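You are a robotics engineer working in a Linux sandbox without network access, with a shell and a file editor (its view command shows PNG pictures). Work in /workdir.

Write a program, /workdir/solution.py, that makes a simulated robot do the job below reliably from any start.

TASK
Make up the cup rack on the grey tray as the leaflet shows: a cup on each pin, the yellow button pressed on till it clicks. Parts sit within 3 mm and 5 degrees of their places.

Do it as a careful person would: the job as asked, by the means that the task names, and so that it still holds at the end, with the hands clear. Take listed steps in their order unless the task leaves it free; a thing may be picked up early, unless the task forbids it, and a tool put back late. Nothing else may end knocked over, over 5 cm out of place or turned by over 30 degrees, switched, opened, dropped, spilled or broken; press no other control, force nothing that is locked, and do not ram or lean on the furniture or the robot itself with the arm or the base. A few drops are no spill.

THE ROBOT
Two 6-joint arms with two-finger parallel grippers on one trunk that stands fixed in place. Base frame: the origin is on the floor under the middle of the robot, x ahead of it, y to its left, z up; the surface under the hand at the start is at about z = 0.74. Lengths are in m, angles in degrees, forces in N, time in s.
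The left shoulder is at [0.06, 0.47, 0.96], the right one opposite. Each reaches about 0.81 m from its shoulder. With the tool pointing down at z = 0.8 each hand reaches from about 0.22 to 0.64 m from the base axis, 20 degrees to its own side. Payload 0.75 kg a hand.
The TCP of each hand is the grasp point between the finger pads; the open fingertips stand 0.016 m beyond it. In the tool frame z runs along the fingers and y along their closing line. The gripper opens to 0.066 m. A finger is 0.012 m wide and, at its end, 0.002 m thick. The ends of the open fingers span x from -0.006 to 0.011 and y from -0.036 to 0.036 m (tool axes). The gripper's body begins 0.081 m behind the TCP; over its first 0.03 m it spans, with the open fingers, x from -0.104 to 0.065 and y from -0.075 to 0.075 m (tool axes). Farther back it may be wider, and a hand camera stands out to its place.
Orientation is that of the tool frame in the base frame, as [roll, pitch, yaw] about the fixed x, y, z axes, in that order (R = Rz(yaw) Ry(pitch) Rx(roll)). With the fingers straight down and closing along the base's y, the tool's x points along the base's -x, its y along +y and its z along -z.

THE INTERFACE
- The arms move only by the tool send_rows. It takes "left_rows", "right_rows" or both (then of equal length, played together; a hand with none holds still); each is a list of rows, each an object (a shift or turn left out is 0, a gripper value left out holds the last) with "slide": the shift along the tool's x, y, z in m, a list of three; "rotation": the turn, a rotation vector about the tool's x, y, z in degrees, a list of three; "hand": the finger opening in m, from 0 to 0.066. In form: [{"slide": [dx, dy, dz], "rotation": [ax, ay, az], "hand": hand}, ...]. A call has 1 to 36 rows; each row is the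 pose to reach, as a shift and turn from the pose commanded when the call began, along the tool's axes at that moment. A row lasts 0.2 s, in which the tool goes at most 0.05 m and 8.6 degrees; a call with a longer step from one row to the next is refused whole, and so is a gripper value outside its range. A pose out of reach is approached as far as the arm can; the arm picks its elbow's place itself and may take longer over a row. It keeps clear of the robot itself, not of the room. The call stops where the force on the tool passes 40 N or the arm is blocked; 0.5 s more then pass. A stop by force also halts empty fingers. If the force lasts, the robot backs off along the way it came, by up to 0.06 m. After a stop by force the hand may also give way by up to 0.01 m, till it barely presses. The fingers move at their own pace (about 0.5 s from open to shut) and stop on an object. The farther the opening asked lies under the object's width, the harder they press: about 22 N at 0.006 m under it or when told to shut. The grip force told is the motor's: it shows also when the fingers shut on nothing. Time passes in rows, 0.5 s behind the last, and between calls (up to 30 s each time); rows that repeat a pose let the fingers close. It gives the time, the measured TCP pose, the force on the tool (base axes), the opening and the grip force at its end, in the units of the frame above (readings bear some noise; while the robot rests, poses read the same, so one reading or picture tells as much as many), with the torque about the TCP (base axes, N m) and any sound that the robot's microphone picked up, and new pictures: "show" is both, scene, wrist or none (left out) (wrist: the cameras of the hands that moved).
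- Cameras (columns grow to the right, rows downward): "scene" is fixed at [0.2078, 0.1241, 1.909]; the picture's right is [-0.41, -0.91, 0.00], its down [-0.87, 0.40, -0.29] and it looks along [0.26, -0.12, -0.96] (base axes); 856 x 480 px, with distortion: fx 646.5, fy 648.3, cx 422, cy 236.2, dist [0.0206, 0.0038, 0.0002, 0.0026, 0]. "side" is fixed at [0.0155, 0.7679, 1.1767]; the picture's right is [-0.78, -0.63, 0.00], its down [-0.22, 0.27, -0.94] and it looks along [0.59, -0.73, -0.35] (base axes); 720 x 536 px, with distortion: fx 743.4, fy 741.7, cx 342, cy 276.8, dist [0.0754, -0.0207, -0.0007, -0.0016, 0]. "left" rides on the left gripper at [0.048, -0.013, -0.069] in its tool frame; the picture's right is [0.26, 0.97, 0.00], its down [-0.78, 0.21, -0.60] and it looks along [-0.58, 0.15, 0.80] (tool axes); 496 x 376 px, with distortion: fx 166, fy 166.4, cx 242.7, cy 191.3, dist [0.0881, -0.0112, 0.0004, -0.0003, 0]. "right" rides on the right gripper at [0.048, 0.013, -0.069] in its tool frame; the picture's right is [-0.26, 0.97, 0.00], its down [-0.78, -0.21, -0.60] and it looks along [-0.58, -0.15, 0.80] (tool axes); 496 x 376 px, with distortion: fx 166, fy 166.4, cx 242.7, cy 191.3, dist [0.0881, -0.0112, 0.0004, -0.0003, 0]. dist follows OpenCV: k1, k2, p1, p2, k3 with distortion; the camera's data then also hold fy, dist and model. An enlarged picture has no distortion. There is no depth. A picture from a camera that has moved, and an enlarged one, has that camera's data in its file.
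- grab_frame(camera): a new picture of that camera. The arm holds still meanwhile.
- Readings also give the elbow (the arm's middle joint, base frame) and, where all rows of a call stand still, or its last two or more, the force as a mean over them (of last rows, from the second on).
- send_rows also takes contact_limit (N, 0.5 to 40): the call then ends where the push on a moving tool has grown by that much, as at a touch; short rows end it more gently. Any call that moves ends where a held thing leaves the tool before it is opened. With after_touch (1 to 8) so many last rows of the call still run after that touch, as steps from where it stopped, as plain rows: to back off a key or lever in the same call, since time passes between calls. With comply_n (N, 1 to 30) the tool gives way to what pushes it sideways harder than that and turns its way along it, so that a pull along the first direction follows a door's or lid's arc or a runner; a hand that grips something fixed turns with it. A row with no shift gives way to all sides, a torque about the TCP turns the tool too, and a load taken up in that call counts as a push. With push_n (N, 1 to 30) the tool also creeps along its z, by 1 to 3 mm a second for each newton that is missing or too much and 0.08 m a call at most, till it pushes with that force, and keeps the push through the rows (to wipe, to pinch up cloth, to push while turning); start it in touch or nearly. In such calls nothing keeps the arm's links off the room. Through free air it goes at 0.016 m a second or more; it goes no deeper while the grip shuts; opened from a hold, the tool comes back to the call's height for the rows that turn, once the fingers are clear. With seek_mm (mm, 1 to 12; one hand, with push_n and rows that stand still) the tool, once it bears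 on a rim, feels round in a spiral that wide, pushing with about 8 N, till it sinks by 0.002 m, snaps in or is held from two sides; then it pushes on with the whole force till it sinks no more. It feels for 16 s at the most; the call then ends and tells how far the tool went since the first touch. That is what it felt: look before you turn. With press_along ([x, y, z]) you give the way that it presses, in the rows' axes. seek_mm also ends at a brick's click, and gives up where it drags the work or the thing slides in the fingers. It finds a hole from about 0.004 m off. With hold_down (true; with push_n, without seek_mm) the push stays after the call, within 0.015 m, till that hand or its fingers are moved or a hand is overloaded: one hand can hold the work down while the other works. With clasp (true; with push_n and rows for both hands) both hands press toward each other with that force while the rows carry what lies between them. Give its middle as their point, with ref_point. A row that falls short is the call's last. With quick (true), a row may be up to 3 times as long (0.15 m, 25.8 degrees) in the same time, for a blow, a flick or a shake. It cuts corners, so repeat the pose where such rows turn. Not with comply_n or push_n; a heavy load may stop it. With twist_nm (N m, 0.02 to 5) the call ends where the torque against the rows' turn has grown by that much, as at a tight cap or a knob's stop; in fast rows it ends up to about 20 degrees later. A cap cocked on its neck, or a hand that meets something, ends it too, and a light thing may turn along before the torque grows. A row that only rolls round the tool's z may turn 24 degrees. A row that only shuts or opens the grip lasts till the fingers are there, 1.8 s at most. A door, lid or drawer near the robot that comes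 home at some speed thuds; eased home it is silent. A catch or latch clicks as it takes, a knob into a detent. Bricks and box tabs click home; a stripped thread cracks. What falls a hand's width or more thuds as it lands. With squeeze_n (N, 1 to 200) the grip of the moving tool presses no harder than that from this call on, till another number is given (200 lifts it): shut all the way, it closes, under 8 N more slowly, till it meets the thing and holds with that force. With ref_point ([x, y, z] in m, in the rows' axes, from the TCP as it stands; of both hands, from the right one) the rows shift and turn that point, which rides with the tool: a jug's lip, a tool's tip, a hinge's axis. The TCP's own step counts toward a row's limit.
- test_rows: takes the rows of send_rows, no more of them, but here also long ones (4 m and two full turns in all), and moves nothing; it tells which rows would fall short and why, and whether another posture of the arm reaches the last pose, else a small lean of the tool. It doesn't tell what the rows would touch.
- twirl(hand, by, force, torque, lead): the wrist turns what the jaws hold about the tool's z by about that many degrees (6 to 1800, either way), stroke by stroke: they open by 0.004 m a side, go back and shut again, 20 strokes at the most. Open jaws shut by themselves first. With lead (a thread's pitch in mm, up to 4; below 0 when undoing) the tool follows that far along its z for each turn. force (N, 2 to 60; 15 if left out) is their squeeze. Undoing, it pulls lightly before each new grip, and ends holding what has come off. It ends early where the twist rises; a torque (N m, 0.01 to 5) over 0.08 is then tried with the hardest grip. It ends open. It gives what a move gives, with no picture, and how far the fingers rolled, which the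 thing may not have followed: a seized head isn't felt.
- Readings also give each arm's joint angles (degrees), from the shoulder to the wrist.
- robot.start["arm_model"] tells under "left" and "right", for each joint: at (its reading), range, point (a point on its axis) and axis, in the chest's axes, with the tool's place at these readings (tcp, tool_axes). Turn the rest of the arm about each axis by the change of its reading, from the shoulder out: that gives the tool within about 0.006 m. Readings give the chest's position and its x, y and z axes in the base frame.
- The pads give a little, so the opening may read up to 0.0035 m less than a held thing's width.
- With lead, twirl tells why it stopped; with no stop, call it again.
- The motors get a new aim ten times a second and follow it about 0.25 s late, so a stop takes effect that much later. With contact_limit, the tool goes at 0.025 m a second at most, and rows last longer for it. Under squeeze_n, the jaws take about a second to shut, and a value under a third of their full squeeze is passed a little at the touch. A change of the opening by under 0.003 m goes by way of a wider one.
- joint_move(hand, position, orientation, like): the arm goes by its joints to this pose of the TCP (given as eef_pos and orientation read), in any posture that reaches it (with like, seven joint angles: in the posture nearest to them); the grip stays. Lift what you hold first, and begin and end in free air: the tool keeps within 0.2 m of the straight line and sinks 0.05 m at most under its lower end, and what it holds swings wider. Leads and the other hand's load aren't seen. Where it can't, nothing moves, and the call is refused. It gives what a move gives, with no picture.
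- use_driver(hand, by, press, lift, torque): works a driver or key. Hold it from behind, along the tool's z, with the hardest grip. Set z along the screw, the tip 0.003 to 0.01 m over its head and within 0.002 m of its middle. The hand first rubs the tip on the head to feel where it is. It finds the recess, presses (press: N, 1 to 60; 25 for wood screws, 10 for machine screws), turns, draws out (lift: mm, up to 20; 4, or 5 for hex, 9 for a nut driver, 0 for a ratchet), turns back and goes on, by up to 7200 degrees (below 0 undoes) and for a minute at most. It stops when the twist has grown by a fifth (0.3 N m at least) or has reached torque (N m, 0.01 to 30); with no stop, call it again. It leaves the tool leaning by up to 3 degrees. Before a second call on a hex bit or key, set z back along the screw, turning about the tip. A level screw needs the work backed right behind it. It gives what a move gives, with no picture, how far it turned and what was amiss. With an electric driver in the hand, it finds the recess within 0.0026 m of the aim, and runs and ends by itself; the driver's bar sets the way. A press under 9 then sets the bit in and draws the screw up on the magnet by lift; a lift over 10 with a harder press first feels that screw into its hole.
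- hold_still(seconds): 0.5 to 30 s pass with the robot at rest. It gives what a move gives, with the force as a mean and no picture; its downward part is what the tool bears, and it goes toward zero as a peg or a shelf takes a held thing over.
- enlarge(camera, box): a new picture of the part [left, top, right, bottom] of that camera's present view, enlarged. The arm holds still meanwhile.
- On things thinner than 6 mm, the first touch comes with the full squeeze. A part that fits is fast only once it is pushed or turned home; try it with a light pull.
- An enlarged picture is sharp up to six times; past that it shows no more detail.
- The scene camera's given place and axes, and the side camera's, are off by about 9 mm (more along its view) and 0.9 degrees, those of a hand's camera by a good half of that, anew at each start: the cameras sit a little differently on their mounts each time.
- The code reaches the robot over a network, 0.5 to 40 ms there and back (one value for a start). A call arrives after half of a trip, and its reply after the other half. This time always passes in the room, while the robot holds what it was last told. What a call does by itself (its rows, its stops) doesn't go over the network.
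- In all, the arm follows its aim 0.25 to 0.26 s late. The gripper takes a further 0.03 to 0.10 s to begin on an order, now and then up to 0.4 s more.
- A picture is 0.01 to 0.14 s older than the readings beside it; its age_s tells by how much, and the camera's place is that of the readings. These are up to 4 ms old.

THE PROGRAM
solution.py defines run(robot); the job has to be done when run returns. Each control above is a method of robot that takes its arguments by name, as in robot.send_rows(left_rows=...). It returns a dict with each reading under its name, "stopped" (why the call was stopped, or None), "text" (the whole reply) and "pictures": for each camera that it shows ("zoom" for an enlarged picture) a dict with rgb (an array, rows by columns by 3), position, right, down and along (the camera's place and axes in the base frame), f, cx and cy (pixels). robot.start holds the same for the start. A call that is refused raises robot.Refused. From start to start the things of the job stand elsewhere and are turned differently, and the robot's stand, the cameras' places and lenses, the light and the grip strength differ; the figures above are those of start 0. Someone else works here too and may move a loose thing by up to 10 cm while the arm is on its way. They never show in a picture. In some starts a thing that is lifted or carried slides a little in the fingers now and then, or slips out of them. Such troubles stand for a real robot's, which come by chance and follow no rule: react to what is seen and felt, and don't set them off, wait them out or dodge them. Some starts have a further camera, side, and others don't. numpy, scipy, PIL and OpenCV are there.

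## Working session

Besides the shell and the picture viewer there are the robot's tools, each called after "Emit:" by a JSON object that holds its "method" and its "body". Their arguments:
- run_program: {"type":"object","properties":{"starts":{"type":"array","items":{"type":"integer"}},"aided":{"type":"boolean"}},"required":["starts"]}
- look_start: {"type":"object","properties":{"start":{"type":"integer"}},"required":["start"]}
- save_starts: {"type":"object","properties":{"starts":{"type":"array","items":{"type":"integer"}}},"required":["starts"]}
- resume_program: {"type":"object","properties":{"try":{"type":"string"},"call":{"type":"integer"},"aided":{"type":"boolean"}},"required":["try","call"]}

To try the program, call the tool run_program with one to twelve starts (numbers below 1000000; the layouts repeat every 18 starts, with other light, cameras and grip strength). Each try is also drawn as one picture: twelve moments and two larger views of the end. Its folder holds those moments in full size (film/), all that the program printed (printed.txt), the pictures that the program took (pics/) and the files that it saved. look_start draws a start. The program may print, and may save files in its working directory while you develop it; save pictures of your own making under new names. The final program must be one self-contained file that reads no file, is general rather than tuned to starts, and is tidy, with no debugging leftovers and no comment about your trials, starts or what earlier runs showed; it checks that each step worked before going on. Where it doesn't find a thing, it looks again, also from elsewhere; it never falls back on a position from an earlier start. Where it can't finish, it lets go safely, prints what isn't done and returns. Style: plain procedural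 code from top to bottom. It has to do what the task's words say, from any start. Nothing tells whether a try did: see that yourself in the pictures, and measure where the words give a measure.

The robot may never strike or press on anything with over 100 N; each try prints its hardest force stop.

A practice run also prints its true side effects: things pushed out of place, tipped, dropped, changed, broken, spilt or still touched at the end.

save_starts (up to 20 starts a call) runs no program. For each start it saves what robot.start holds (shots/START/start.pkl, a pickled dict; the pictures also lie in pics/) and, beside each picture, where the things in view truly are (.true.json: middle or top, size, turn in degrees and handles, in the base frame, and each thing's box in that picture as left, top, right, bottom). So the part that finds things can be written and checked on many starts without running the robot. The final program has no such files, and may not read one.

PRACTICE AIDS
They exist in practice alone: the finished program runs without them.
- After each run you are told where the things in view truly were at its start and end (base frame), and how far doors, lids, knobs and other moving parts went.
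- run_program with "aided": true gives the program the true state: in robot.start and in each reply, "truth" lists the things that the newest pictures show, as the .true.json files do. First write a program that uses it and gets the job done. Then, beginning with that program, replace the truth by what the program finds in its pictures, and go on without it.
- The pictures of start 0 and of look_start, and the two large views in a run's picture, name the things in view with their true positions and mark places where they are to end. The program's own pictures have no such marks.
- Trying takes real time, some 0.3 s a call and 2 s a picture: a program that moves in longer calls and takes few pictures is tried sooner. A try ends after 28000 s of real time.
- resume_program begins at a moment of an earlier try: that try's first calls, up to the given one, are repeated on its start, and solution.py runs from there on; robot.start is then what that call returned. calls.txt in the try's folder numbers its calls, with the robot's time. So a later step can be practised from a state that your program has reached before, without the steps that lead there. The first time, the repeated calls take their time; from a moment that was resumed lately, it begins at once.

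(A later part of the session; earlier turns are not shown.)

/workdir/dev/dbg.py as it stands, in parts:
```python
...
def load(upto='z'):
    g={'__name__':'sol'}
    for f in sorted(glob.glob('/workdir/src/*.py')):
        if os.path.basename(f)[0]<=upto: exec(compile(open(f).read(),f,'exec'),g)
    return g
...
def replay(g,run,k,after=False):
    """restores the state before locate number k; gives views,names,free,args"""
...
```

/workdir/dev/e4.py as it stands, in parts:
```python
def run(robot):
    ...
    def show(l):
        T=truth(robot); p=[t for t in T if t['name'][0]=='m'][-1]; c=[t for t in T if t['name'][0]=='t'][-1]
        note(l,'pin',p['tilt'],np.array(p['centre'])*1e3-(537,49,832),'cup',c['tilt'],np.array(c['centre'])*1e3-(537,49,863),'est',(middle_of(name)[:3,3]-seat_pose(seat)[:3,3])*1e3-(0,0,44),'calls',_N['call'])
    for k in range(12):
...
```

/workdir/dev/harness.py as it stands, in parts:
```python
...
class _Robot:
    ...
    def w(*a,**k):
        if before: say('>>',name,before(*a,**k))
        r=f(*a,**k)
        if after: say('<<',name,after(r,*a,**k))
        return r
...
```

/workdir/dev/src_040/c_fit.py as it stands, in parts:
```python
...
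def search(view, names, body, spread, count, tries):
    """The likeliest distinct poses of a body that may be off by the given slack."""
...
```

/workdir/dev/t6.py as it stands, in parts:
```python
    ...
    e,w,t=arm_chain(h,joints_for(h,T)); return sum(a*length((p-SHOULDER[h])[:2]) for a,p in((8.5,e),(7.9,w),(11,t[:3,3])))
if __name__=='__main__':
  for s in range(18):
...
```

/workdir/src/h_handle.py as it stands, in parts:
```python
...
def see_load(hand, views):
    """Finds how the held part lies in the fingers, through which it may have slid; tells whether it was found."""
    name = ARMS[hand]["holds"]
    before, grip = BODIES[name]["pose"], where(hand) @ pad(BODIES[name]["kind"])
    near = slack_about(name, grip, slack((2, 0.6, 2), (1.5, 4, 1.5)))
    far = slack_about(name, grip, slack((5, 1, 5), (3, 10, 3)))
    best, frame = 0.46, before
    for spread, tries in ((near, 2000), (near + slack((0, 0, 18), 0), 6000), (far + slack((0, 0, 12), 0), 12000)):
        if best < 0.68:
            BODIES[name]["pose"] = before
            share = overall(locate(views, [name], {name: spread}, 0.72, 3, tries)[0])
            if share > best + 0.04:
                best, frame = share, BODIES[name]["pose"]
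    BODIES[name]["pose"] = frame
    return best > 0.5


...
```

```bash
cd /workdir; cat > dev/t41.py <<'E'
import re,sys,glob,numpy as np
np.set_printoptions(precision=1,suppress=True,linewidth=220)
for run in sys.argv[2:]:
  for f in sorted(glob.glob('/workdir/runs/%s*/trace.txt'%run)):
    L=open(f).read().split('\n'); print(f.split('/')[-2]); name=None
    rows=[]
    for l in L:
        m=re.match(r'\[(\d+) c(\d+) (\d+)s\]\s*(.*)',l)
        if not m: continue
        s=m[4]
        if s.startswith('>> try_plan') and 'name=' in s: name=re.search(r'name=(\w+ ?\d?) .* seat (\w+ ?\d?)',s).groups(); rows=[]
        q=re.match(r'send_rows (\w) (\{.*?\}) t(\d+) \[(.*?)\] F \[(.*?)\] w([\d.]+) ([\d.]+)',s)
        if q: rows.append((q[2],np.array(q[4].split(),float),float(q[6]),int(m[3]),int(m[2])))
        if s.startswith('== survey') and name and name[0].startswith(sys.argv[1]) and name[1][:4]!='None':
            k=[i for i,r in enumerate(rows) if '200' in r[0]]
            if k:
                k=k[-1]; print('  ',name,'w %.1f %.1f %.1f'%(rows[k-2][2],rows[k-1][2],rows[k][2]),'drift',rows[k-1][1]-rows[k-2][1],rows[k][1]-rows[k-1][1],'wall',rows[k-1][3]-rows[k-2][3],rows[k][3]-rows[k-1][3],rows[k+1][3]-rows[k][3],'!!'*('!!' in s))
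            name=None
E
python3 dev/t41.py cup 053 046_start222 046_start223 040_start21[0-3] | cut -c1-150
```

```text
053_start227
   ('cup 5', 'pin 3') w 42.1 49.0 55.1 drift [ 0.  -0.3 -0.2] [-0.2  0.2 -0.4] wall 1 1 3 
   ('cup 2', 'pin 5') w 42.8 50.0 54.7 drift [ 0.6 -2.6  0. ] [-1.8  1.3 -0.3] wall 7 4 11 !!
053_start228
   ('cup 1', 'pin 5') w 42.2 44.8 54.8 drift [-0.3  0.  -0.6] [-0.1  0.  -0.2] wall 2 2 2 
   ('cup 2', 'pin 3') w 42.2 48.8 54.8 drift [-0.1 -0.2 -0.3] [ 0.1 -0.8  0.1] wall 3 1 3 
   ('cup 4', 'pin 2') w 42.5 46.6 54.4 drift [-0.5  0.4 -0.3] [-0.2  0.2 -0.3] wall 2 1 2 
   ('cup 3', 'pin 4') w 42.5 46.2 55.1 drift [-0.6 -0.4 -0.2] [ 0.4  0.1 -0.7] wall 1 1 1 
   ('cup 5', 'pin 1') w 42.5 46.6 54.8 drift [-0.5 -0.1 -0.2] [ 0.6 -0.6 -1.3] wall 1 0 2 
053_start229
   ('cup 1', 'pin 3') w 42.2 45.3 55.3 drift [ 0.3  0.1 -0.1] [ 0.1  0.  -0.3] wall 1 1 1 
   ('cup 4', 'pin 5') w 42.3 46.4 55.4 drift [-0.1 -0.2 -0.1] [-1.4  0.3 -0.2] wall 2 1 2 
   ('cup 3', 'pin 2') w 40.5 43.2 55.2 drift [-0.9  0.6 -1.5] [-0.2  0.2 -0.3] wall 2 0 3 
   ('cup 2', 'pin 4') w 42.1 45.4 55.4 drift [-1.   0.6 -0.8] [ 0.  -0.3  0.1] wall 3 1 2 
   ('cup 5', 'pin 1') w 40.1 42.9 54.9 drift [-0.9 -0.1  0.9] [ 1.  -0.8  0.2] wall 1 1 1 
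053_start231
   ('cup 3', 'pin 5') w 42.2 49.0 55.0 drift [ 0.   0.  -0.3] [-0.1 -0.1 -0.2] wall 1 0 2 
   ('cup 2', 'pin 3') w 42.6 46.7 54.7 drift [ 0.1 -0.2 -0.2] [0. 0. 0.] wall 1 1 2 
   ('cup 1', 'pin 4') w 40.3 44.5 55.4 drift [ 1.2  1.4 -0.5] [-0.6  1.8 -1.5] wall 2 2 1 
   ('cup 4', 'pin 2') w 41.6 44.5 55.4 drift [-0.5 -1.   0. ] [ 0.4  0.3 -0.1] wall 2 2 2 
   ('cup 5', 'pin 1') w 40.0 43.8 54.7 drift [-0.8  0.1 -1.1] [-0.3  1.  -0.6] wall 2 2 2 
053_start232
   ('cup 4', 'pin 3') w 42.2 46.2 55.1 drift [ 0.7  0.1 -0.1] [ 0.5 -1.   0.2] wall 1 0 2 
   ('cup 2', 'pin 5') w 42.2 46.5 55.4 drift [-1.  -0.7 -0.3] [ 0.3 -0.1  0.2] wall 1 1 1 
   ('cup 5', 'pin 2') w 42.6 46.9 55.1 drift [-0.9 -0.6 -0.5] [-0.1  0.  -0.1] wall 1 0 2 
   ('cup 1', 'pin 4') w 40.3 44.2 55.4 drift [-0.2 -0.9  0.5] [-0.4  0.8 -0.5] wall 2 1 2 
   ('cup 3', 'pin 1') w 42.6 46.9 54.8 drift [-2.7  1.8 -2.7] [ 0.3 -0.6  0.3] wall 2 1 3 
053_start233
053_start240
   ('cup 5', 'pin 3') w 42.3 46.3 54.7 drift [ 0.3 -1.4  0. ] [-0.7  0.3 -0.3] wall 3 3 10 !!
053_start241
   ('cup 4', 'pin 5') w 42.0 46.0 55.0 drift [ 0.3 -0.2  0. ] [ 0.3 -1.   0.1] wall 1 1 1 
   ('cup 5', 'pin 3') w 42.0 46.0 55.0 drift [ 0.4 -0.7 -0.2] [ 0.7  0.7 -0.1] wall 1 1 1 
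   ('cup 1', 'pin 4') w 40.8 44.7 54.8 drift [ 0.4 -0.2  0.1] [ 0.4 -0.3  0.6] wall 1 1 2 
   ('cup 2', 'pin 2') w 42.5 46.5 55.5 drift [-0.2 -0.3  0. ] [ 1.2 -1.4  0.9] wall 2 1 2 
   ('cup 3', 'pin 1') w 42.0 48.5 54.5 drift [ 0.2 -0.5  0.2] [-0.5 -0.1 -0.1] wall 3 1 2 
046_start222
   ('cup 4', 'pin 3') w 42.6 49.4 55.5 drift [ 0.1 -0.1 -0.5] [ 0.4 -1.3 -0.3] wall 1 1 3 
   ('cup 2', 'pin 5') w 42.4 45.8 54.7 drift [-0.2  0.2  0.3] [ 0.1 -0.2 -0.1] wall 2 0 2 
   ('cup 1', 'pin 2') w 42.1 46.7 54.7 drift [-1.   0.6  0.1] [1.  0.5 0. ] wall 2 1 2 
   ('cup 5', 'pin 4') w 41.9 46.2 55.2 drift [ 1.6  2.3 -0.6] [1.4 1.8 0.2] wall 7 10 16 !!
046_start223
   ('cup 1', 'pin 5') w 41.4 45.4 54.4 drift [-0.1  0.  -0.2] [0. 0. 0.] wall 1 1 3 
   ('cup 2', 'pin 3') w 42.5 46.1 55.1 drift [-0.2 -0.3 -0.3] [ 0.   0.  -0.1] wall 2 1 2 
   ('cup 3', 'pin 4') w 38.2 0.0 54.7 drift [-38.3 -27.8 124.1] [2.3 0.8 1.1] wall 5 1 2 
   ('cup 4', 'pin 4') w 40.3 44.3 55.1 drift [ 0.2 -0.3  0.3] [ 0.1  0.1 -0.1] wall 4 1 1 
   ('cup 5', 'pin 2') w 42.1 44.3 55.1 drift [ 1.2 -1.3  0.3] [ 0.   0.1 -0.1] wall 1 1 3 
   ('cup 3', 'pin 1') w 39.6 43.9 54.7 drift [-1.7 -1.2 -0.1] [-0.2  0.2 -0.5] wall 6 4 8 !!
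040_start210
   ('cup 3', 'pin 5') w 42.5 47.1 55.2 drift [-0.9  0.9 -0.6] [ 0.7 -0.7  0.2] wall 1 1 2 
   ('cup 1', 'pin 3') w 42.2 45.3 55.5 drift [ 0.1  0.  -0.1] [ 0.   0.  -0.1] wall 1 1 2 
   ('cup 4', 'pin 4') w 39.7 44.3 55.2 drift [-0.3 -0.1 -0.4] [-0.1  0.  -0.1] wall 1 1 1 
   ('cup 5', 'pin 2') w 42.2 44.6 54.6 drift [ 0.3 -0.7 -0.7] [-0.7  0.6  0.1] wall 2 1 2 
   ('cup 2', 'pin 1') w 42.2 44.3 55.2 drift [-1.9  1.6 -3.2] [ 0.2  0.2 -0.3] wall 2 1 2 
040_start211
   ('cup 3', 'pin 3') w 42.6 47.2 55.2 drift [ 0.2 -0.9 -0.2] [-0.3  0.5 -0.1] wall 2 1 2 
   ('cup 1', 'pin 5') w 42.1 46.5 55.4 drift [ 0.3  0.  -1.1] [-0.7 -0.3 -0.2] wall 1 1 2 
   ('cup 5', 'pin 2') w 40.5 44.8 54.7 drift [-0.4  0.6 -0.5] [1.2 0.1 0.2] wall 1 1 3 
   ('cup 2', 'pin 4') w 42.6 45.4 55.0 drift [-0.5  0.9 -0.6] [-0.2 -0.3 -0.1] wall 2 0 2 
   ('cup 4', 'pin 1') w 40.2 44.1 55.2 drift [ 0.1 -0.3  0. ] [-0.3  0.2 -0.2] wall 2 1 4 
040_start212
   ('cup 1', 'pin 3') w 42.6 46.5 55.4 drift [-0.9  1.4 -1.9] [ 0.   0.1 -0.1] wall 1 1 2 
   ('cup 3', 'pin 5') w 42.6 46.9 54.8 drift [-1.   0.3 -0.1] [ 0.7 -1.  -0.1] wall 1 2 2 
   ('cup 4', 'pin 4') w 40.6 48.5 55.4 drift [-0.6  0.1 -0.2] [-0.2 -0.2 -0.1] wall 2 0 5 
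   ('cup 2', 'pin 2') w 42.6 45.2 55.1 drift [-0.5 -0.3  0.2] [-0.9  0.7 -0.6] wall 2 1 2 
   ('cup 5', 'pin 1') w 42.2 45.5 54.5 drift [ 0.2  0.1 -0.1] [ 0.1  0.  -0.1] wall 1 1 1 
040_start213
   ('cup 2', 'pin 5') w 42.5 44.8 55.1 drift [-0.6 -0.4 -0.2] [ 0.8  0.4 -0.2] wall 1 1 2 
   ('cup 3', 'pin 3') w 42.5 50.0 55.1 drift [0.7 0.4 0. ] [-0.1 -0.1 -0.1] wall 2 1 2 
   ('cup 1', 'pin 4') w 40.3 42.9 54.8 drift [-1.3 -1.5  0.1] [-0.2  0.1 -0.3] wall 2 1 1 
   ('cup 5', 'pin 2') w 42.9 47.7 54.8 drift [-0.7  1.2 -1.2] [ 0.3 -0.2  0. ] wall 1 1 2 
   ('cup 4', 'pin 1') w 42.5 45.5 54.4 drift [ 0.7  1.8 -0.5] [-0.5 -0.1 -0.5] wall 2 1 1 
```

```bash
cd /workdir; cat > dev/t42.py <<'E'
import pickle,numpy as np,glob,sys
np.set_printoptions(precision=2,suppress=True,linewidth=220)
R={}
for f in sorted(glob.glob('/workdir/runs/%s*/tlog.pkl'%sys.argv[1])):
    L=pickle.load(open(f,'rb')); run=f.split('/')[-2]
    for i,e in enumerate(L):
        kind=e['name'][:3]
        if kind not in('cup','pin') or e['tag']!='look' or e['on']=='block': continue
        T=e['truth']; bar=[t for t in T if t['name']=='rack bar']
        if not bar: continue
        s=e['seat'][:3,3]; half=.044 if kind=='cup' else .0715
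        mid=e['est'][:3,3]+half*e['est'][:3,2]
        C=[t for t in T if t['name']==('trimmed cup' if kind=='cup' else 'mandrel pin')]
        yaw=np.radians(bar[0]['yaw']); u=np.array([np.cos(yaw),np.sin(yaw),0]); b=np.array(bar[0]['centre'])
        holes=[b+u*y for y in(-.14,-.07,0,.07,.14)]; h=min(holes,key=lambda p:np.linalg.norm(p[:2]-s[:2])).copy(); h[2]=.761+(.058 if kind=='cup' else 0)
        if kind=='cup':
            P=[np.array(t['centre']) for t in T if t['name']=='mandrel pin' and t['tilt']==0 and np.linalg.norm(np.array(t['centre'][:2])-h[:2])<.004]
            if not P: continue
            h[:2]=P[0][:2]
        c=min(C,key=lambda t:np.linalg.norm(np.array(t['centre'])-h-(mid-s)))
        err=np.array(c['centre'])-h-(mid-s)
        if np.linalg.norm(err)>.006: continue
        look=e['cam'][:3,3]-s; look[2]=0; look/=np.linalg.norm(look); side=np.cross((0,0,1),look)
        ht=(e['est'][2,3]-s[2])*1e3
        R.setdefault((kind,'high' if ht>(60 if kind=='cup' else 12) else 'mid' if ht>20 else 'low'),[]).append((run,e['hand'],np.array([err@look,err@side*(1 if e['hand']=='right' else -1),err[2]])*1e3))
for k,v in sorted(R.items()):
    E=np.array([x[2] for x in v]); print(k,len(v),'mean',E.mean(0),'sd',E.std(0))
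    for run in sorted({(x[0],x[1]) for x in v}):
        E=np.array([x[2] for x in v if (x[0],x[1])==run])
        if k[1]=='low': print('     ',run,len(E),E.mean(0))
E
python3 dev/t42.py 053; sed -n 1,40p dev/dbg.py
```

```text
('cup', 'high') 59 mean [ 1.09 -0.23  0.12] sd [1.09 0.72 1.16]
('cup', 'low') 50 mean [ 1.23 -0.01  0.72] sd [0.49 0.44 0.59]
      ('053_start227', 'right') 4 [ 1.23 -0.3   0.68]
      ('053_start228', 'left') 6 [ 1.05 -0.23  0.6 ]
      ('053_start228', 'right') 2 [1.73 0.29 0.77]
      ('053_start229', 'left') 6 [ 1.58 -0.07  0.39]
      ('053_start229', 'right') 2 [ 1.77 -0.06  1.18]
      ('053_start231', 'left') 6 [ 0.97 -0.09  0.69]
      ('053_start231', 'right') 4 [ 1.63 -0.4   0.81]
      ('053_start232', 'left') 4 [ 1.26 -0.05  0.85]
      ('053_start232', 'right') 7 [0.83 0.27 0.78]
      ('053_start241', 'left') 5 [0.98 0.12 0.71]
      ('053_start241', 'right') 4 [1.49 0.47 0.86]
('cup', 'mid') 28 mean [ 1.34 -0.18  0.76] sd [0.74 0.56 0.62]
('pin', 'high') 100 mean [0.88 0.   1.14] sd [0.43 0.41 0.37]
('pin', 'low') 94 mean [ 0.69 -0.03  1.38] sd [0.42 0.37 0.36]
      ('053_start227', 'right') 16 [0.86 0.14 1.4 ]
      ('053_start228', 'left') 2 [0.34 0.36 1.46]
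      ('053_start228', 'right') 11 [1.1  0.27 1.06]
      ('053_start229', 'right') 15 [ 0.68 -0.07  1.39]
      ('053_start231', 'right') 11 [ 0.23 -0.15  1.5 ]
      ('053_start232', 'right') 12 [ 0.43 -0.03  1.72]
      ('053_start240', 'right') 14 [ 0.96 -0.18  1.11]
      ('053_start241', 'right') 13 [ 0.51 -0.22  1.46]
import numpy as np, cv2, glob, pickle, sys, os
np.set_printoptions(precision=2,suppress=True,linewidth=200)
def load(upto='z'):
    g={'__name__':'sol'}
    for f in sorted(glob.glob('/workdir/src/*.py')):
        if os.path.basename(f)[0]<=upto: exec(compile(open(f).read(),f,'exec'),g)
    return g
def overlay(g,view,names,s=2,reach=1.5,gain=1.5):
    im=np.clip(view['image'][:,:,::-1]*gain,0,255).astype('u1'); im=cv2.resize(im,None,fx=s,fy=s,interpolation=cv2.INTER_CUBIC)
    for n in names:
        rows=g['samples'](view,n)
        if not len(rows): continue
        _,px,nr,sg=g['in_image'](view,g['inverse'](g['where'](view['camera']))@g['where'](n),rows)
        off,cl=g['find_edges'](view,px,nr,sg,reach)
        for p,o,c in zip(px,off,cl):
            col=(0,255,0) if c>.2 and abs(o)<1 else (0,200,255) if c>.2 else (0,0,255)
            x,y=np.round((p+.5)*s-.5).astype(int); im[max(y,0):y+(2 if s>1 else 1),max(x,0):x+(2 if s>1 else 1)]=col
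    return im
def replay(g,run,k,after=False):
    """restores the state before locate number k; gives views,names,free,args"""
    S=pickle.load(open(f'/workdir/runs/{run}/states.pkl','rb')); _,B,A,ids,names,free,a,kw,*post=[s for s in S if s[0]==k][0]
    if after:
        for n,p in post[0].items(): B[n]['pose']=p
    g['BODIES'].clear(); g['BODIES'].update(B); g['ARMS'].clear(); g['ARMS'].update(A); V=[]
    for i in ids:
        p,c=pickle.load(open(f'/workdir/runs/{run}/ov/p%03d.pkl'%i,'rb')); p['rgb']=cv2.imdecode(p['rgb'],1); V.append(g['make_view'](p,c))
    return V,names,free,a,kw
def six(g,T): s=g['untwist'](T); return np.r_[s[:3]*1e3,np.degrees(s[3:])]
```

```bash
cd /workdir/dev; cat > t43.py <<'E'
from dbg import *
g=load(); import copy
rows=[]
for run in ('053_start228','053_start229','053_start231','053_start232'):
    L=[e for e in pickle.load(open(f'/workdir/runs/{run}/tlog.pkl','rb')) if e['tag']=='look' and e['on']!='block']
    for e in L[3::7]:
        V,names,free,a,kw=replay(g,run,e['loc'],True); hand=e['hand']; name=e['name']
        if hand not in free: continue
        B0=copy.deepcopy(g['BODIES']); out=[]
        look=e['cam'][:3,3]-e['seat'][:3,3]; look[2]=0; look/=np.linalg.norm(look)
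        def rel(): d=(g['middle_of'](name)[:3,3]-g['where'](e['on'])[:3,3])*1e3; return np.array([d@look,d[2]])
        r0=rel()
        for vs,k in (([0],1),([1],1),([0],1.015),([0],0.985)):
            g['BODIES'].update(copy.deepcopy(B0)); W=[dict(V[i],f=V[i]['f']*k) for i in vs]
            m1,_=g['fit'](W,[name],{name:g['slack'](4,3)},(4,3,2,1.5,1.5,1.5)); r1=rel()
            m,_=g['fit'](W,names,{**free,hand:g['slack'](5,2)},(4,3,2,1.5,1.5,1.5)); out+=[*(r1-r0),*(rel()-r1),100*g['overall'](m1),100*g['overall'](m)]
        rows.append((name[:3],out))
for kind in('pin','cup'):
    A=np.array([o for k,o in rows if k==kind]); print(kind,len(A)); print(np.median(A,0).reshape(4,6))
print({k:V[i][k] for i in(0,) for k in('f','centre','dist','size')},{k:V[1][k] for k in('f','centre','dist','size')})
E
python3 t43.py
```

```text
pin 15
[[ 0.13 -0.03 -0.04  0.22 73.46 73.88]
 [ 0.15  0.28  0.16 -0.08 81.72 82.81]
 [-0.86 -0.5   0.89  0.73 72.78 73.74]
 [ 1.16  0.49 -1.08 -0.47 75.2  73.39]]
cup 16
[[ 0.21  0.1  -0.08  0.16 78.95 74.92]
 [-0.05 -0.04  0.25  0.19 80.86 76.58]
 [-0.84 -0.58  1.26  1.01 79.52 74.11]
 [ 1.34  0.74 -1.29 -1.01 78.51 74.4 ]]
{'f': array([166. , 166.4]), 'centre': array([242.7, 191.3]), 'dist': array([ 0.09, -0.01,  0.  , -0.  ,  0.  ]), 'size': array([496, 376])} {'f': array([379.3, 379.3]), 'centre': array([314.5, 232.2]), 'dist': array([0., 0., 0., 0., 0.]), 'size': array([496, 375])}
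```

```bash
cd /workdir/dev; cat > t44.py <<'E'
from dbg import *
g=load(); import copy
def true_err(e,est,s):
    kind=e['name'][:3]; T=e['truth']; bar=[t for t in T if t['name']=='rack bar']; half=.044 if kind=='cup' else .0715
    if not bar: return
    mid=est[:3,3]+half*est[:3,2]
    C=[t for t in T if t['name']==('trimmed cup' if kind=='cup' else 'mandrel pin')]
    yaw=np.radians(bar[0]['yaw']); u=np.array([np.cos(yaw),np.sin(yaw),0]); b=np.array(bar[0]['centre'])
    h=min([b+u*y for y in(-.14,-.07,0,.07,.14)],key=lambda p:np.linalg.norm(p[:2]-s[:2])).copy(); h[2]=.761+(.058 if kind=='cup' else 0)
    if kind=='cup':
        P=[np.array(t['centre']) for t in T if t['name']=='mandrel pin' and t['tilt']==0 and np.linalg.norm(np.array(t['centre'][:2])-h[:2])<.004]
        if not P: return
        h[:2]=P[0][:2]
    c=min(C,key=lambda t:np.linalg.norm(np.array(t['centre'])-h-(mid-s))); err=np.array(c['centre'])-h-(mid-s)
    look=e['cam'][:3,3]-s; look[2]=0; look/=np.linalg.norm(look); side=np.cross((0,0,1),look)
    return np.array([err@look,err@side*(1 if e['hand']=='right' else -1),err[2]])*1e3
cases=[]
for run in ('053_start227','053_start228','053_start229','053_start231','053_start232','053_start241'):
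    L=[e for e in pickle.load(open(f'/workdir/runs/{run}/tlog.pkl','rb')) if e['tag']=='look' and e['on']!='block' and e['est'][2,3]-e['seat'][2,3]<.05]
    for e in [x for x in L if x['name'][0]=='c'][::3]+[x for x in L if x['name'][0]=='p'][::7]:
        V,names,free,a,kw=replay(g,run,e['loc'],True)
        if e['hand'] in free and true_err(e,e['est'],e['seat'][:3,3]) is not None:
            cases.append((e,V,names,free,copy.deepcopy(g['BODIES']),g['inverse'](g['where'](e['on']))@e['seat']))
S0=copy.deepcopy(g['SHAPES'])
def scaled(kind,kr,kz=1,dz=0):
    s=copy.deepcopy(S0[kind]); s['edges'][:,:2]*=kr; s['edges'][:,2]=s['edges'][:,2]*kz+dz*1e-3
    s['flanks']=[(a*kr,b*kz+dz,c*kr,d*kz+dz) for a,b,c,d in s['flanks']]; return s
def test(label,**sh):
    g['SHAPES'].update(S0); g['SHAPES'].update(sh); R={'pin':[],'cup':[]}
    for e,V,names,free,B,local in cases:
        g['BODIES'].clear(); g['BODIES'].update(copy.deepcopy(B)); name=e['name']; hand=e['hand']
        grip=g['where'](hand)@g['pad'](name[:3]); near=g['slack_about'](name,grip,g['slack']((2,.6,2),(1.5,4,1.5)))
        m1,_=g['fit'](V,[name],{name:near},(3,2,1.5,1.5,1.5)); m,_=g['fit'](V,names,{**free,hand:g['slack'](3,1)},(3,2,1.5,1.5,1.5))
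        er=true_err(e,g['where'](name),(g['where'](e['on'])@local)[:3,3]); P=[q for n,q in m.items() if n[:3]=='pin' and q[0]>40]
        R[name[:3]].append([*er,100*g['overall'](m1),100*g['overall'](m),100*m.get('tray',(0,0))[1],100*m.get('bar',(0,0))[1],100*np.mean([q[1] for q in P]) if P else 75])
    print(label.ljust(22),*['%s %s sd %s'%(k,np.mean(v,0).round(1),np.std(v,0)[:3].round(1)) for k,v in R.items()],flush=True)
if __name__=='__main__':
    print(len(cases)); test('base')
    test('r .985',pin=scaled('pin',.985),cup=scaled('cup',.985))
    test('all .985',pin=scaled('pin',.985,.985),cup=scaled('cup',.985,.985))
    test('rack +1',tray=scaled('tray',1,1,1),bar=scaled('bar',1,1,1))
    test('rack xy .995',tray=scaled('tray',.995),bar=scaled('bar',.995))
    test('rack xy 1.005',tray=scaled('tray',1.005),bar=scaled('bar',1.005))
    test('pin dz -1',pin=scaled('pin',1,1,-1))
E
time python3 t44.py
```

```text
57
base                   pin [ 0.7  0.   1.4 75.1 75.1 86.7 72.7 71. ] sd [0.5 0.3 0.3] cup [ 1.2 -0.   0.8 78.4 73.  87.7 68.  69.3] sd [0.8 0.6 0.7]
r .985                 pin [ 0.4 -0.   1.2 71.5 76.3 86.6 72.8 72.2] sd [0.6 0.4 0.4] cup [ 0.2 -0.   0.5 77.4 73.5 88.3 68.  69.4] sd [0.7 0.6 0.6]
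all .985               pin [-0.3  0.  -0.5 77.2 75.4 87.2 72.4 70.5] sd [0.5 0.4 0.3] cup [ 0.1 -0.   0.2 82.2 74.9 88.4 67.8 71.1] sd [0.5 0.5 0.4]
rack +1                pin [ 0.8  0.1  0.6 75.1 75.2 86.7 72.3 71.6] sd [0.6 0.4 0.3] cup [ 1.  -0.1  0.5 78.4 73.  87.6 67.4 69.3] sd [0.8 0.6 0.7]
rack xy .995           pin [ 1.  -0.   2.  75.1 74.3 85.8 72.3 69.5] sd [0.6 0.6 0.4] cup [ 1.5  0.   1.3 78.4 71.7 85.5 68.1 68.2] sd [0.8 0.7 1. ]
rack xy 1.005          pin [ 0.5  0.1  0.8 75.1 75.2 86.6 72.5 71.7] sd [0.6 0.6 0.3] cup [ 0.9 -0.1  0.2 78.4 73.3 87.8 67.8 69.3] sd [0.8 0.6 0.5]
pin dz -1              pin [ 0.8  0.   0.6 77.3 74.9 87.  72.5 72.2] sd [0.5 0.3 0.3] cup [ 1.  -0.1  1.  78.4 73.7 88.  67.8 70.3] sd [0.7 0.6 0.8]
real	1m7.557s
user	1m28.788s
sys	0m0.348s
```

```bash
cd /workdir/dev; cat > t45.py <<'E'
from t44 import *
acc={}
for e,V,names,free,B,local in cases:
    g['BODIES'].clear(); g['BODIES'].update(copy.deepcopy(B)); name=e['name']; hand=e['hand']; kind=name[:3]
    W=g['where'](name); cam=g['where'](hand+' camera')
    look=cam[:3,3]-W[:3,3]; look[2]=0; look/=np.linalg.norm(look)
    W=g['shifted'](W,(1.23*look+(0,0,.75))*1e-3 if kind=='cup' else (.72*look+(0,0,1.35))*1e-3); g['attach'](name,hand,W)
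    for n,tag in [(name,'held '+kind)]+[(n,'seated '+n[:3]) for n in names if n[:3] in('pin','cup') and g['BODIES'][n]['parent'] and g['BODIES'][n]['parent']!='block']:
      for v in V:
        rows=g['samples'](v,n)
        if not len(rows): continue
        into=g['inverse'](cam)@g['where'](n); _,px,nr,sg=g['in_image'](v,into,rows); off,cl=g['find_edges'](v,px,nr,sg,3)
        P=rows[:,:3]; out=g['unit'](P*(1,1,0))
        jr=((g['project'](v,g['carry'](into,P+out*1e-3))-px)*nr).sum(1); jz=((g['project'](v,g['carry'](into,P+(0,0,1e-3)))-px)*nr).sum(1)
        for k in range(len(rows)):
            r=np.hypot(*P[k,:2])*1e3; z=P[k,2]*1e3; flank=abs(rows[k,5])>.3
            key=('flank',[i for i,f in enumerate(S0[n[:3]]['flanks']) if min(f[1],f[3])<=z<=max(f[1],f[3])][0]) if flank else ('circle',round(r,1),round(z,1))
            acc.setdefault((tag,*key),[]).append((jr[k],jz[k],off[k],cl[k]))
for key,v in sorted(acc.items(),key=str):
    v=np.array(v); J=v[:,:2]*(1,key[1]!='flank'); x=np.zeros(2)
    for _ in range(8):
        w=v[:,3]/(1+((v[:,2]-J@x)/.8)**2); x=np.linalg.solve(J.T@(J*w[:,None])+1e-1*np.eye(2),J.T@(w*v[:,2]))
    print(key,S0[key[0][-3:]]['flanks'][key[2]] if key[1]=='flank' else '',len(v),'clear %.2f'%v[:,3].mean(),'dr,dz',x,'px/mm %.1f'%np.hypot(*J.T).mean(),'res %.2f'%np.median(np.abs(v[:,2]-J@x)))
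E
python3 t45.py
```

```text
('held cup', 'circle', np.float64(19.7), np.float64(88.0))  2030 clear 0.69 dr,dz [-0.33 -0.36] px/mm 3.6 res 0.58
('held cup', 'circle', np.float64(20.8), np.float64(0.4))  423 clear 0.67 dr,dz [-0.05  1.5 ] px/mm 3.2 res 0.52
('held cup', 'flank', 0) (20.5, 68.5, 19.9, 87.5) 985 clear 0.80 dr,dz [-0.35  0.  ] px/mm 3.9 res 0.46
('held cup', 'flank', 1) (21.2, 50, 20.8, 61) 640 clear 0.75 dr,dz [-0.39  0.  ] px/mm 3.8 res 0.40
('held cup', 'flank', 2) (21.9, 32.5, 21.6, 43) 598 clear 0.79 dr,dz [-0.31  0.  ] px/mm 3.5 res 0.27
('held cup', 'flank', 3) (23.1, 4, 22.8, 25) 1297 clear 0.81 dr,dz [-0.37  0.  ] px/mm 3.2 res 0.23
('held pin', 'circle', np.float64(12.5), np.float64(17.0))  852 clear 0.71 dr,dz [-0.31 -0.71] px/mm 3.2 res 0.47
('held pin', 'circle', np.float64(15.0), np.float64(54.0))  1020 clear 0.70 dr,dz [-0.39 -0.95] px/mm 3.7 res 0.44
('held pin', 'circle', np.float64(15.0), np.float64(58.0))  1831 clear 0.76 dr,dz [-0.1  -0.45] px/mm 3.2 res 0.27
('held pin', 'circle', np.float64(4.8), np.float64(143.0))  180 clear 0.92 dr,dz [-0.53 -0.21] px/mm 3.7 res 0.39
('held pin', 'circle', np.float64(8.0), np.float64(131.0))  346 clear 0.80 dr,dz [-0.98 -1.4 ] px/mm 3.0 res 0.21
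('held pin', 'flank', 0) (8, 60, 8, 130) 1801 clear 0.76 dr,dz [-0.13  0.  ] px/mm 2.3 res 0.55
('held pin', 'flank', 1) (8, 131, 7, 139) 213 clear 0.93 dr,dz [-0.15  0.  ] px/mm 2.6 res 0.29
('held pin', 'flank', 2) (7, 139, 4.8, 143) 108 clear 0.93 dr,dz [-0.08  0.  ] px/mm 2.6 res 0.24
('held pin', 'flank', 3) (6, 26, 6, 46) 502 clear 0.60 dr,dz [-0.12  0.  ] px/mm 2.8 res 0.78
('held pin', 'flank', 4) (12.5, 17, 12.5, 23) 309 clear 0.85 dr,dz [-0.11  0.  ] px/mm 2.8 res 0.48
('held pin', 'flank', 5) (15, 54, 15, 58) 204 clear 0.82 dr,dz [-0.18  0.  ] px/mm 3.1 res 0.28
('seated cup', 'circle', np.float64(19.7), np.float64(88.0))  435 clear 0.80 dr,dz [ 0.04 -0.15] px/mm 4.1 res 0.52
('seated cup', 'circle', np.float64(20.8), np.float64(0.4))  461 clear 0.76 dr,dz [0.17 0.71] px/mm 2.1 res 0.75
('seated cup', 'flank', 0) (20.5, 68.5, 19.9, 87.5) 191 clear 0.82 dr,dz [-0.05  0.  ] px/mm 3.5 res 0.35
('seated cup', 'flank', 1) (21.2, 50, 20.8, 61) 132 clear 0.78 dr,dz [-0.04  0.  ] px/mm 2.7 res 0.39
('seated cup', 'flank', 2) (21.9, 32.5, 21.6, 43) 137 clear 0.75 dr,dz [0.05 0.  ] px/mm 2.2 res 0.38
('seated cup', 'flank', 3) (23.1, 4, 22.8, 25) 385 clear 0.83 dr,dz [0.04 0.  ] px/mm 2.1 res 0.28
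('seated pin', 'circle', np.float64(12.5), np.float64(17.0))  1634 clear 0.72 dr,dz [-1.03 -1.39] px/mm 1.7 res 0.80
('seated pin', 'circle', np.float64(15.0), np.float64(54.0))  1344 clear 0.74 dr,dz [-0.18 -0.15] px/mm 1.9 res 0.40
('seated pin', 'circle', np.float64(15.0), np.float64(58.0))  2310 clear 0.75 dr,dz [-0.04 -0.06] px/mm 2.1 res 0.28
('seated pin', 'circle', np.float64(4.8), np.float64(143.0))  301 clear 0.69 dr,dz [0.13 0.21] px/mm 2.9 res 0.78
('seated pin', 'circle', np.float64(8.0), np.float64(131.0))  303 clear 0.78 dr,dz [-0.21 -0.54] px/mm 2.9 res 0.47
('seated pin', 'flank', 0) (8, 60, 8, 130) 2734 clear 0.64 dr,dz [-0.04  0.  ] px/mm 2.7 res 0.57
('seated pin', 'flank', 1) (8, 131, 7, 139) 199 clear 0.79 dr,dz [-0.03  0.  ] px/mm 3.2 res 0.47
('seated pin', 'flank', 2) (7, 139, 4.8, 143) 99 clear 0.81 dr,dz [0.1 0. ] px/mm 2.2 res 0.54
('seated pin', 'flank', 3) (6, 26, 6, 46) 972 clear 0.71 dr,dz [-0.22  0.  ] px/mm 1.8 res 0.85
('seated pin', 'flank', 4) (12.5, 17, 12.5, 23) 447 clear 0.84 dr,dz [-0.12  0.  ] px/mm 2.0 res 0.56
('seated pin', 'flank', 5) (15, 54, 15, 58) 248 clear 0.79 dr,dz [-0.13  0.  ] px/mm 2.6 res 0.30
```

```bash
cd /workdir/dev; cat > t46.py <<'E'
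from t44 import *
def rack(kt=1,zt=0,kb=1,zb=0,kl=1):
    return dict(tray=scaled('tray',kt,1,zt),bar=scaled('bar',kb,1,zb))
def only(**w):
    out={}
    for k,x in w.items():
        s=copy.deepcopy(S0[k]); s['edges'][:,15]*=x; out[k]=s
    return out
test('no tray',**only(tray=1e-3))
test('no bar',**only(bar=1e-3))
test('no tray, bar',**only(bar=1e-3,tray=1e-3))
test('no tray, bar, block',**only(bar=1e-3,tray=1e-3,block=1e-3,button=1e-3))
test('xy 1.01',**rack(1.01,0,1.01))
test('tray 1.01',**rack(1.01))
test('bar 1.01',**rack(1,0,1.01))
test('tray z+1',**rack(1,1))
test('bar z+1',**rack(1,0,1,1))
E
python3 t46.py
```

```text
no tray                pin [ 0.7  0.1  1.2 75.1 71.8 83.2 73.2 72.2] sd [0.5 0.3 0.4] cup [ 1.  -0.   0.4 78.4 70.1 81.5 68.7 69.6] sd [0.7 0.6 0.7]
no bar                 pin [ 0.8 -0.   1.5 75.1 76.2 87.  71.2 71.1] sd [0.5 0.3 0.3] cup [ 1.2 -0.   0.8 78.4 73.8 87.8 66.8 69.3] sd [0.8 0.5 0.7]
no tray, bar           pin [ 0.5 -0.2  0.8 75.1 72.7 71.4 62.3 72.8] sd [0.6 0.6 0.9] cup [ 1.  -0.   0.4 78.4 70.3 77.2 62.4 69.6] sd [0.8 0.5 0.8]
no tray, bar, block    pin [ 0.5 -0.   0.7 75.1 72.9 69.9 60.4 73.5] sd [0.5 0.7 0.9] cup [ 1.  -0.1  0.4 78.4 70.2 74.7 62.7 70.1] sd [0.8 0.6 0.9]
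xy 1.01                pin [ 0.2  0.   0.3 75.1 73.3 83.  69.8 72.1] sd [0.6 0.9 0.4] cup [ 0.7 -0.1 -0.2 78.4 72.  84.8 67.2 68.2] sd [0.8 0.6 0.7]
tray 1.01              pin [ 0.3  0.2  0.6 75.1 71.5 75.6 69.8 71.5] sd [0.6 0.5 0.4] cup [ 0.7 -0.1 -0.2 78.4 72.1 84.2 66.5 68.4] sd [0.8 0.6 0.6]
bar 1.01               pin [ 0.7 -0.1  1.3 75.1 72.5 85.6 62.5 71. ] sd [0.5 0.4 0.4] cup [ 1.2 -0.   0.7 78.4 72.2 87.5 63.2 69.4] sd [0.8 0.6 0.7]
tray z+1               pin [ 0.5  0.2  0.8 75.1 74.8 85.9 71.  72. ] sd [0.6 0.4 0.3] cup [ 1.  -0.   0.4 78.4 73.4 87.2 67.8 69.5] sd [0.7 0.6 0.7]
bar z+1                pin [ 1.  -0.   1.1 75.1 73.7 85.  68.  71.2] sd [0.6 0.3 0.4] cup [ 1.2 -0.1  0.8 78.4 72.4 87.5 65.  69.2] sd [0.8 0.6 0.7]
```

```bash
cd /workdir/dev; cp -r ../src src_053; cat > t47.py <<'E'
from t44 import *
circle,shape,drum=g['circle'],g['shape'],g['drum']
def pin(dr=.12,z17=-.7,z54=-.7,z58=-.45,z131=-1.,z143=-.2):
    edges = [circle((0, 0, 131+z131), 8-dr, (1, 0), (1, 0), (0, -1), weight=2),
             circle((0, 0, 143+z143), 4.8-dr, (0, 1), (1, 0.55), count=16),
             circle((0, 0, 58+z58), 15-dr, (0, 1), (1, 0), count=48), circle((0, 0, 54+z54), 15-dr, (1, 0), (0, -1), count=48),
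             circle((0, 0, 17+z17), 12.5-dr, (1, 0), (0, -1), count=40)]
    flanks = [(a-dr,b,c-dr,d) for a,b,c,d in S0['pin']['flanks']]
    return shape(S0['pin']['solids'],edges,flanks)
def cup(dr=.35,zt=-.3,zb=1.2,rb=0):
    bands=[(a-dr,b,c-dr,d) for a,b,c,d in S0['cup']['flanks']]
    edges = [circle((0, 0, 88+zt), 19.7-dr, (0, 1), (1, 0), count=48), circle((0, 0, 87.2), 9.9, bright=(1, 0), count=24),
             circle((0, 0, 0.4+zb), 20.8+rb, (1, -0.2), (1, -0.2), count=48)]
    return shape([drum((19.8-dr, 88+zt), (22.5-dr, 4), (20.8-dr, zb))], edges, bands)
if __name__=='__main__':
    test('a',pin=pin(),cup=cup())
    test('b',pin=pin(),cup=cup(.3,0,1.2))
    test('c',pin=pin(.1,0,0,0,0,0),cup=cup(.35,0,0))
    test('d',pin=pin(.1,-.5,-.5,-.5,-1,0),cup=cup(.3,0,1.2),tray=scaled('tray',1.003))
    test('e',pin=pin(.1,-.5,-.5,-.5,-1,0),cup=cup(.3,0,1.2),tray=scaled('tray',1.003,1,.3))
E
python3 t47.py
```

```text
a                      pin [ 0.2  0.   0.3 77.9 76.2 87.1 72.7 72.9] sd [0.5 0.4 0.3] cup [ 0.  -0.1  0.4 78.6 75.  88.3 68.  69.4] sd [0.6 0.5 0.5]
b                      pin [ 0.2 -0.   0.3 77.9 76.1 87.1 72.6 72.9] sd [0.5 0.3 0.3] cup [ 0.2 -0.1  0.6 78.5 74.7 88.1 67.9 69.1] sd [0.6 0.5 0.6]
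c                      pin [ 0.6  0.   1.3 73.6 75.8 86.7 72.7 71.5] sd [0.6 0.4 0.3] cup [ 0.1 -0.1  0.4 75.5 73.2 87.8 67.9 69.5] sd [0.8 0.6 0.7]
d                      pin [ 0.1  0.1  0.1 78.8 76.  86.6 72.7 73.1] sd [0.5 0.4 0.3] cup [ 0.  -0.1  0.4 78.5 75.  88.  68.3 69.8] sd [0.5 0.5 0.5]
e                      pin [ 0.   0.1 -0.1 78.8 75.6 86.  72.  72.7] sd [0.5 0.4 0.3] cup [-0.  -0.1  0.3 78.5 74.8 87.3 68.2 69.5] sd [0.5 0.5 0.5]
```

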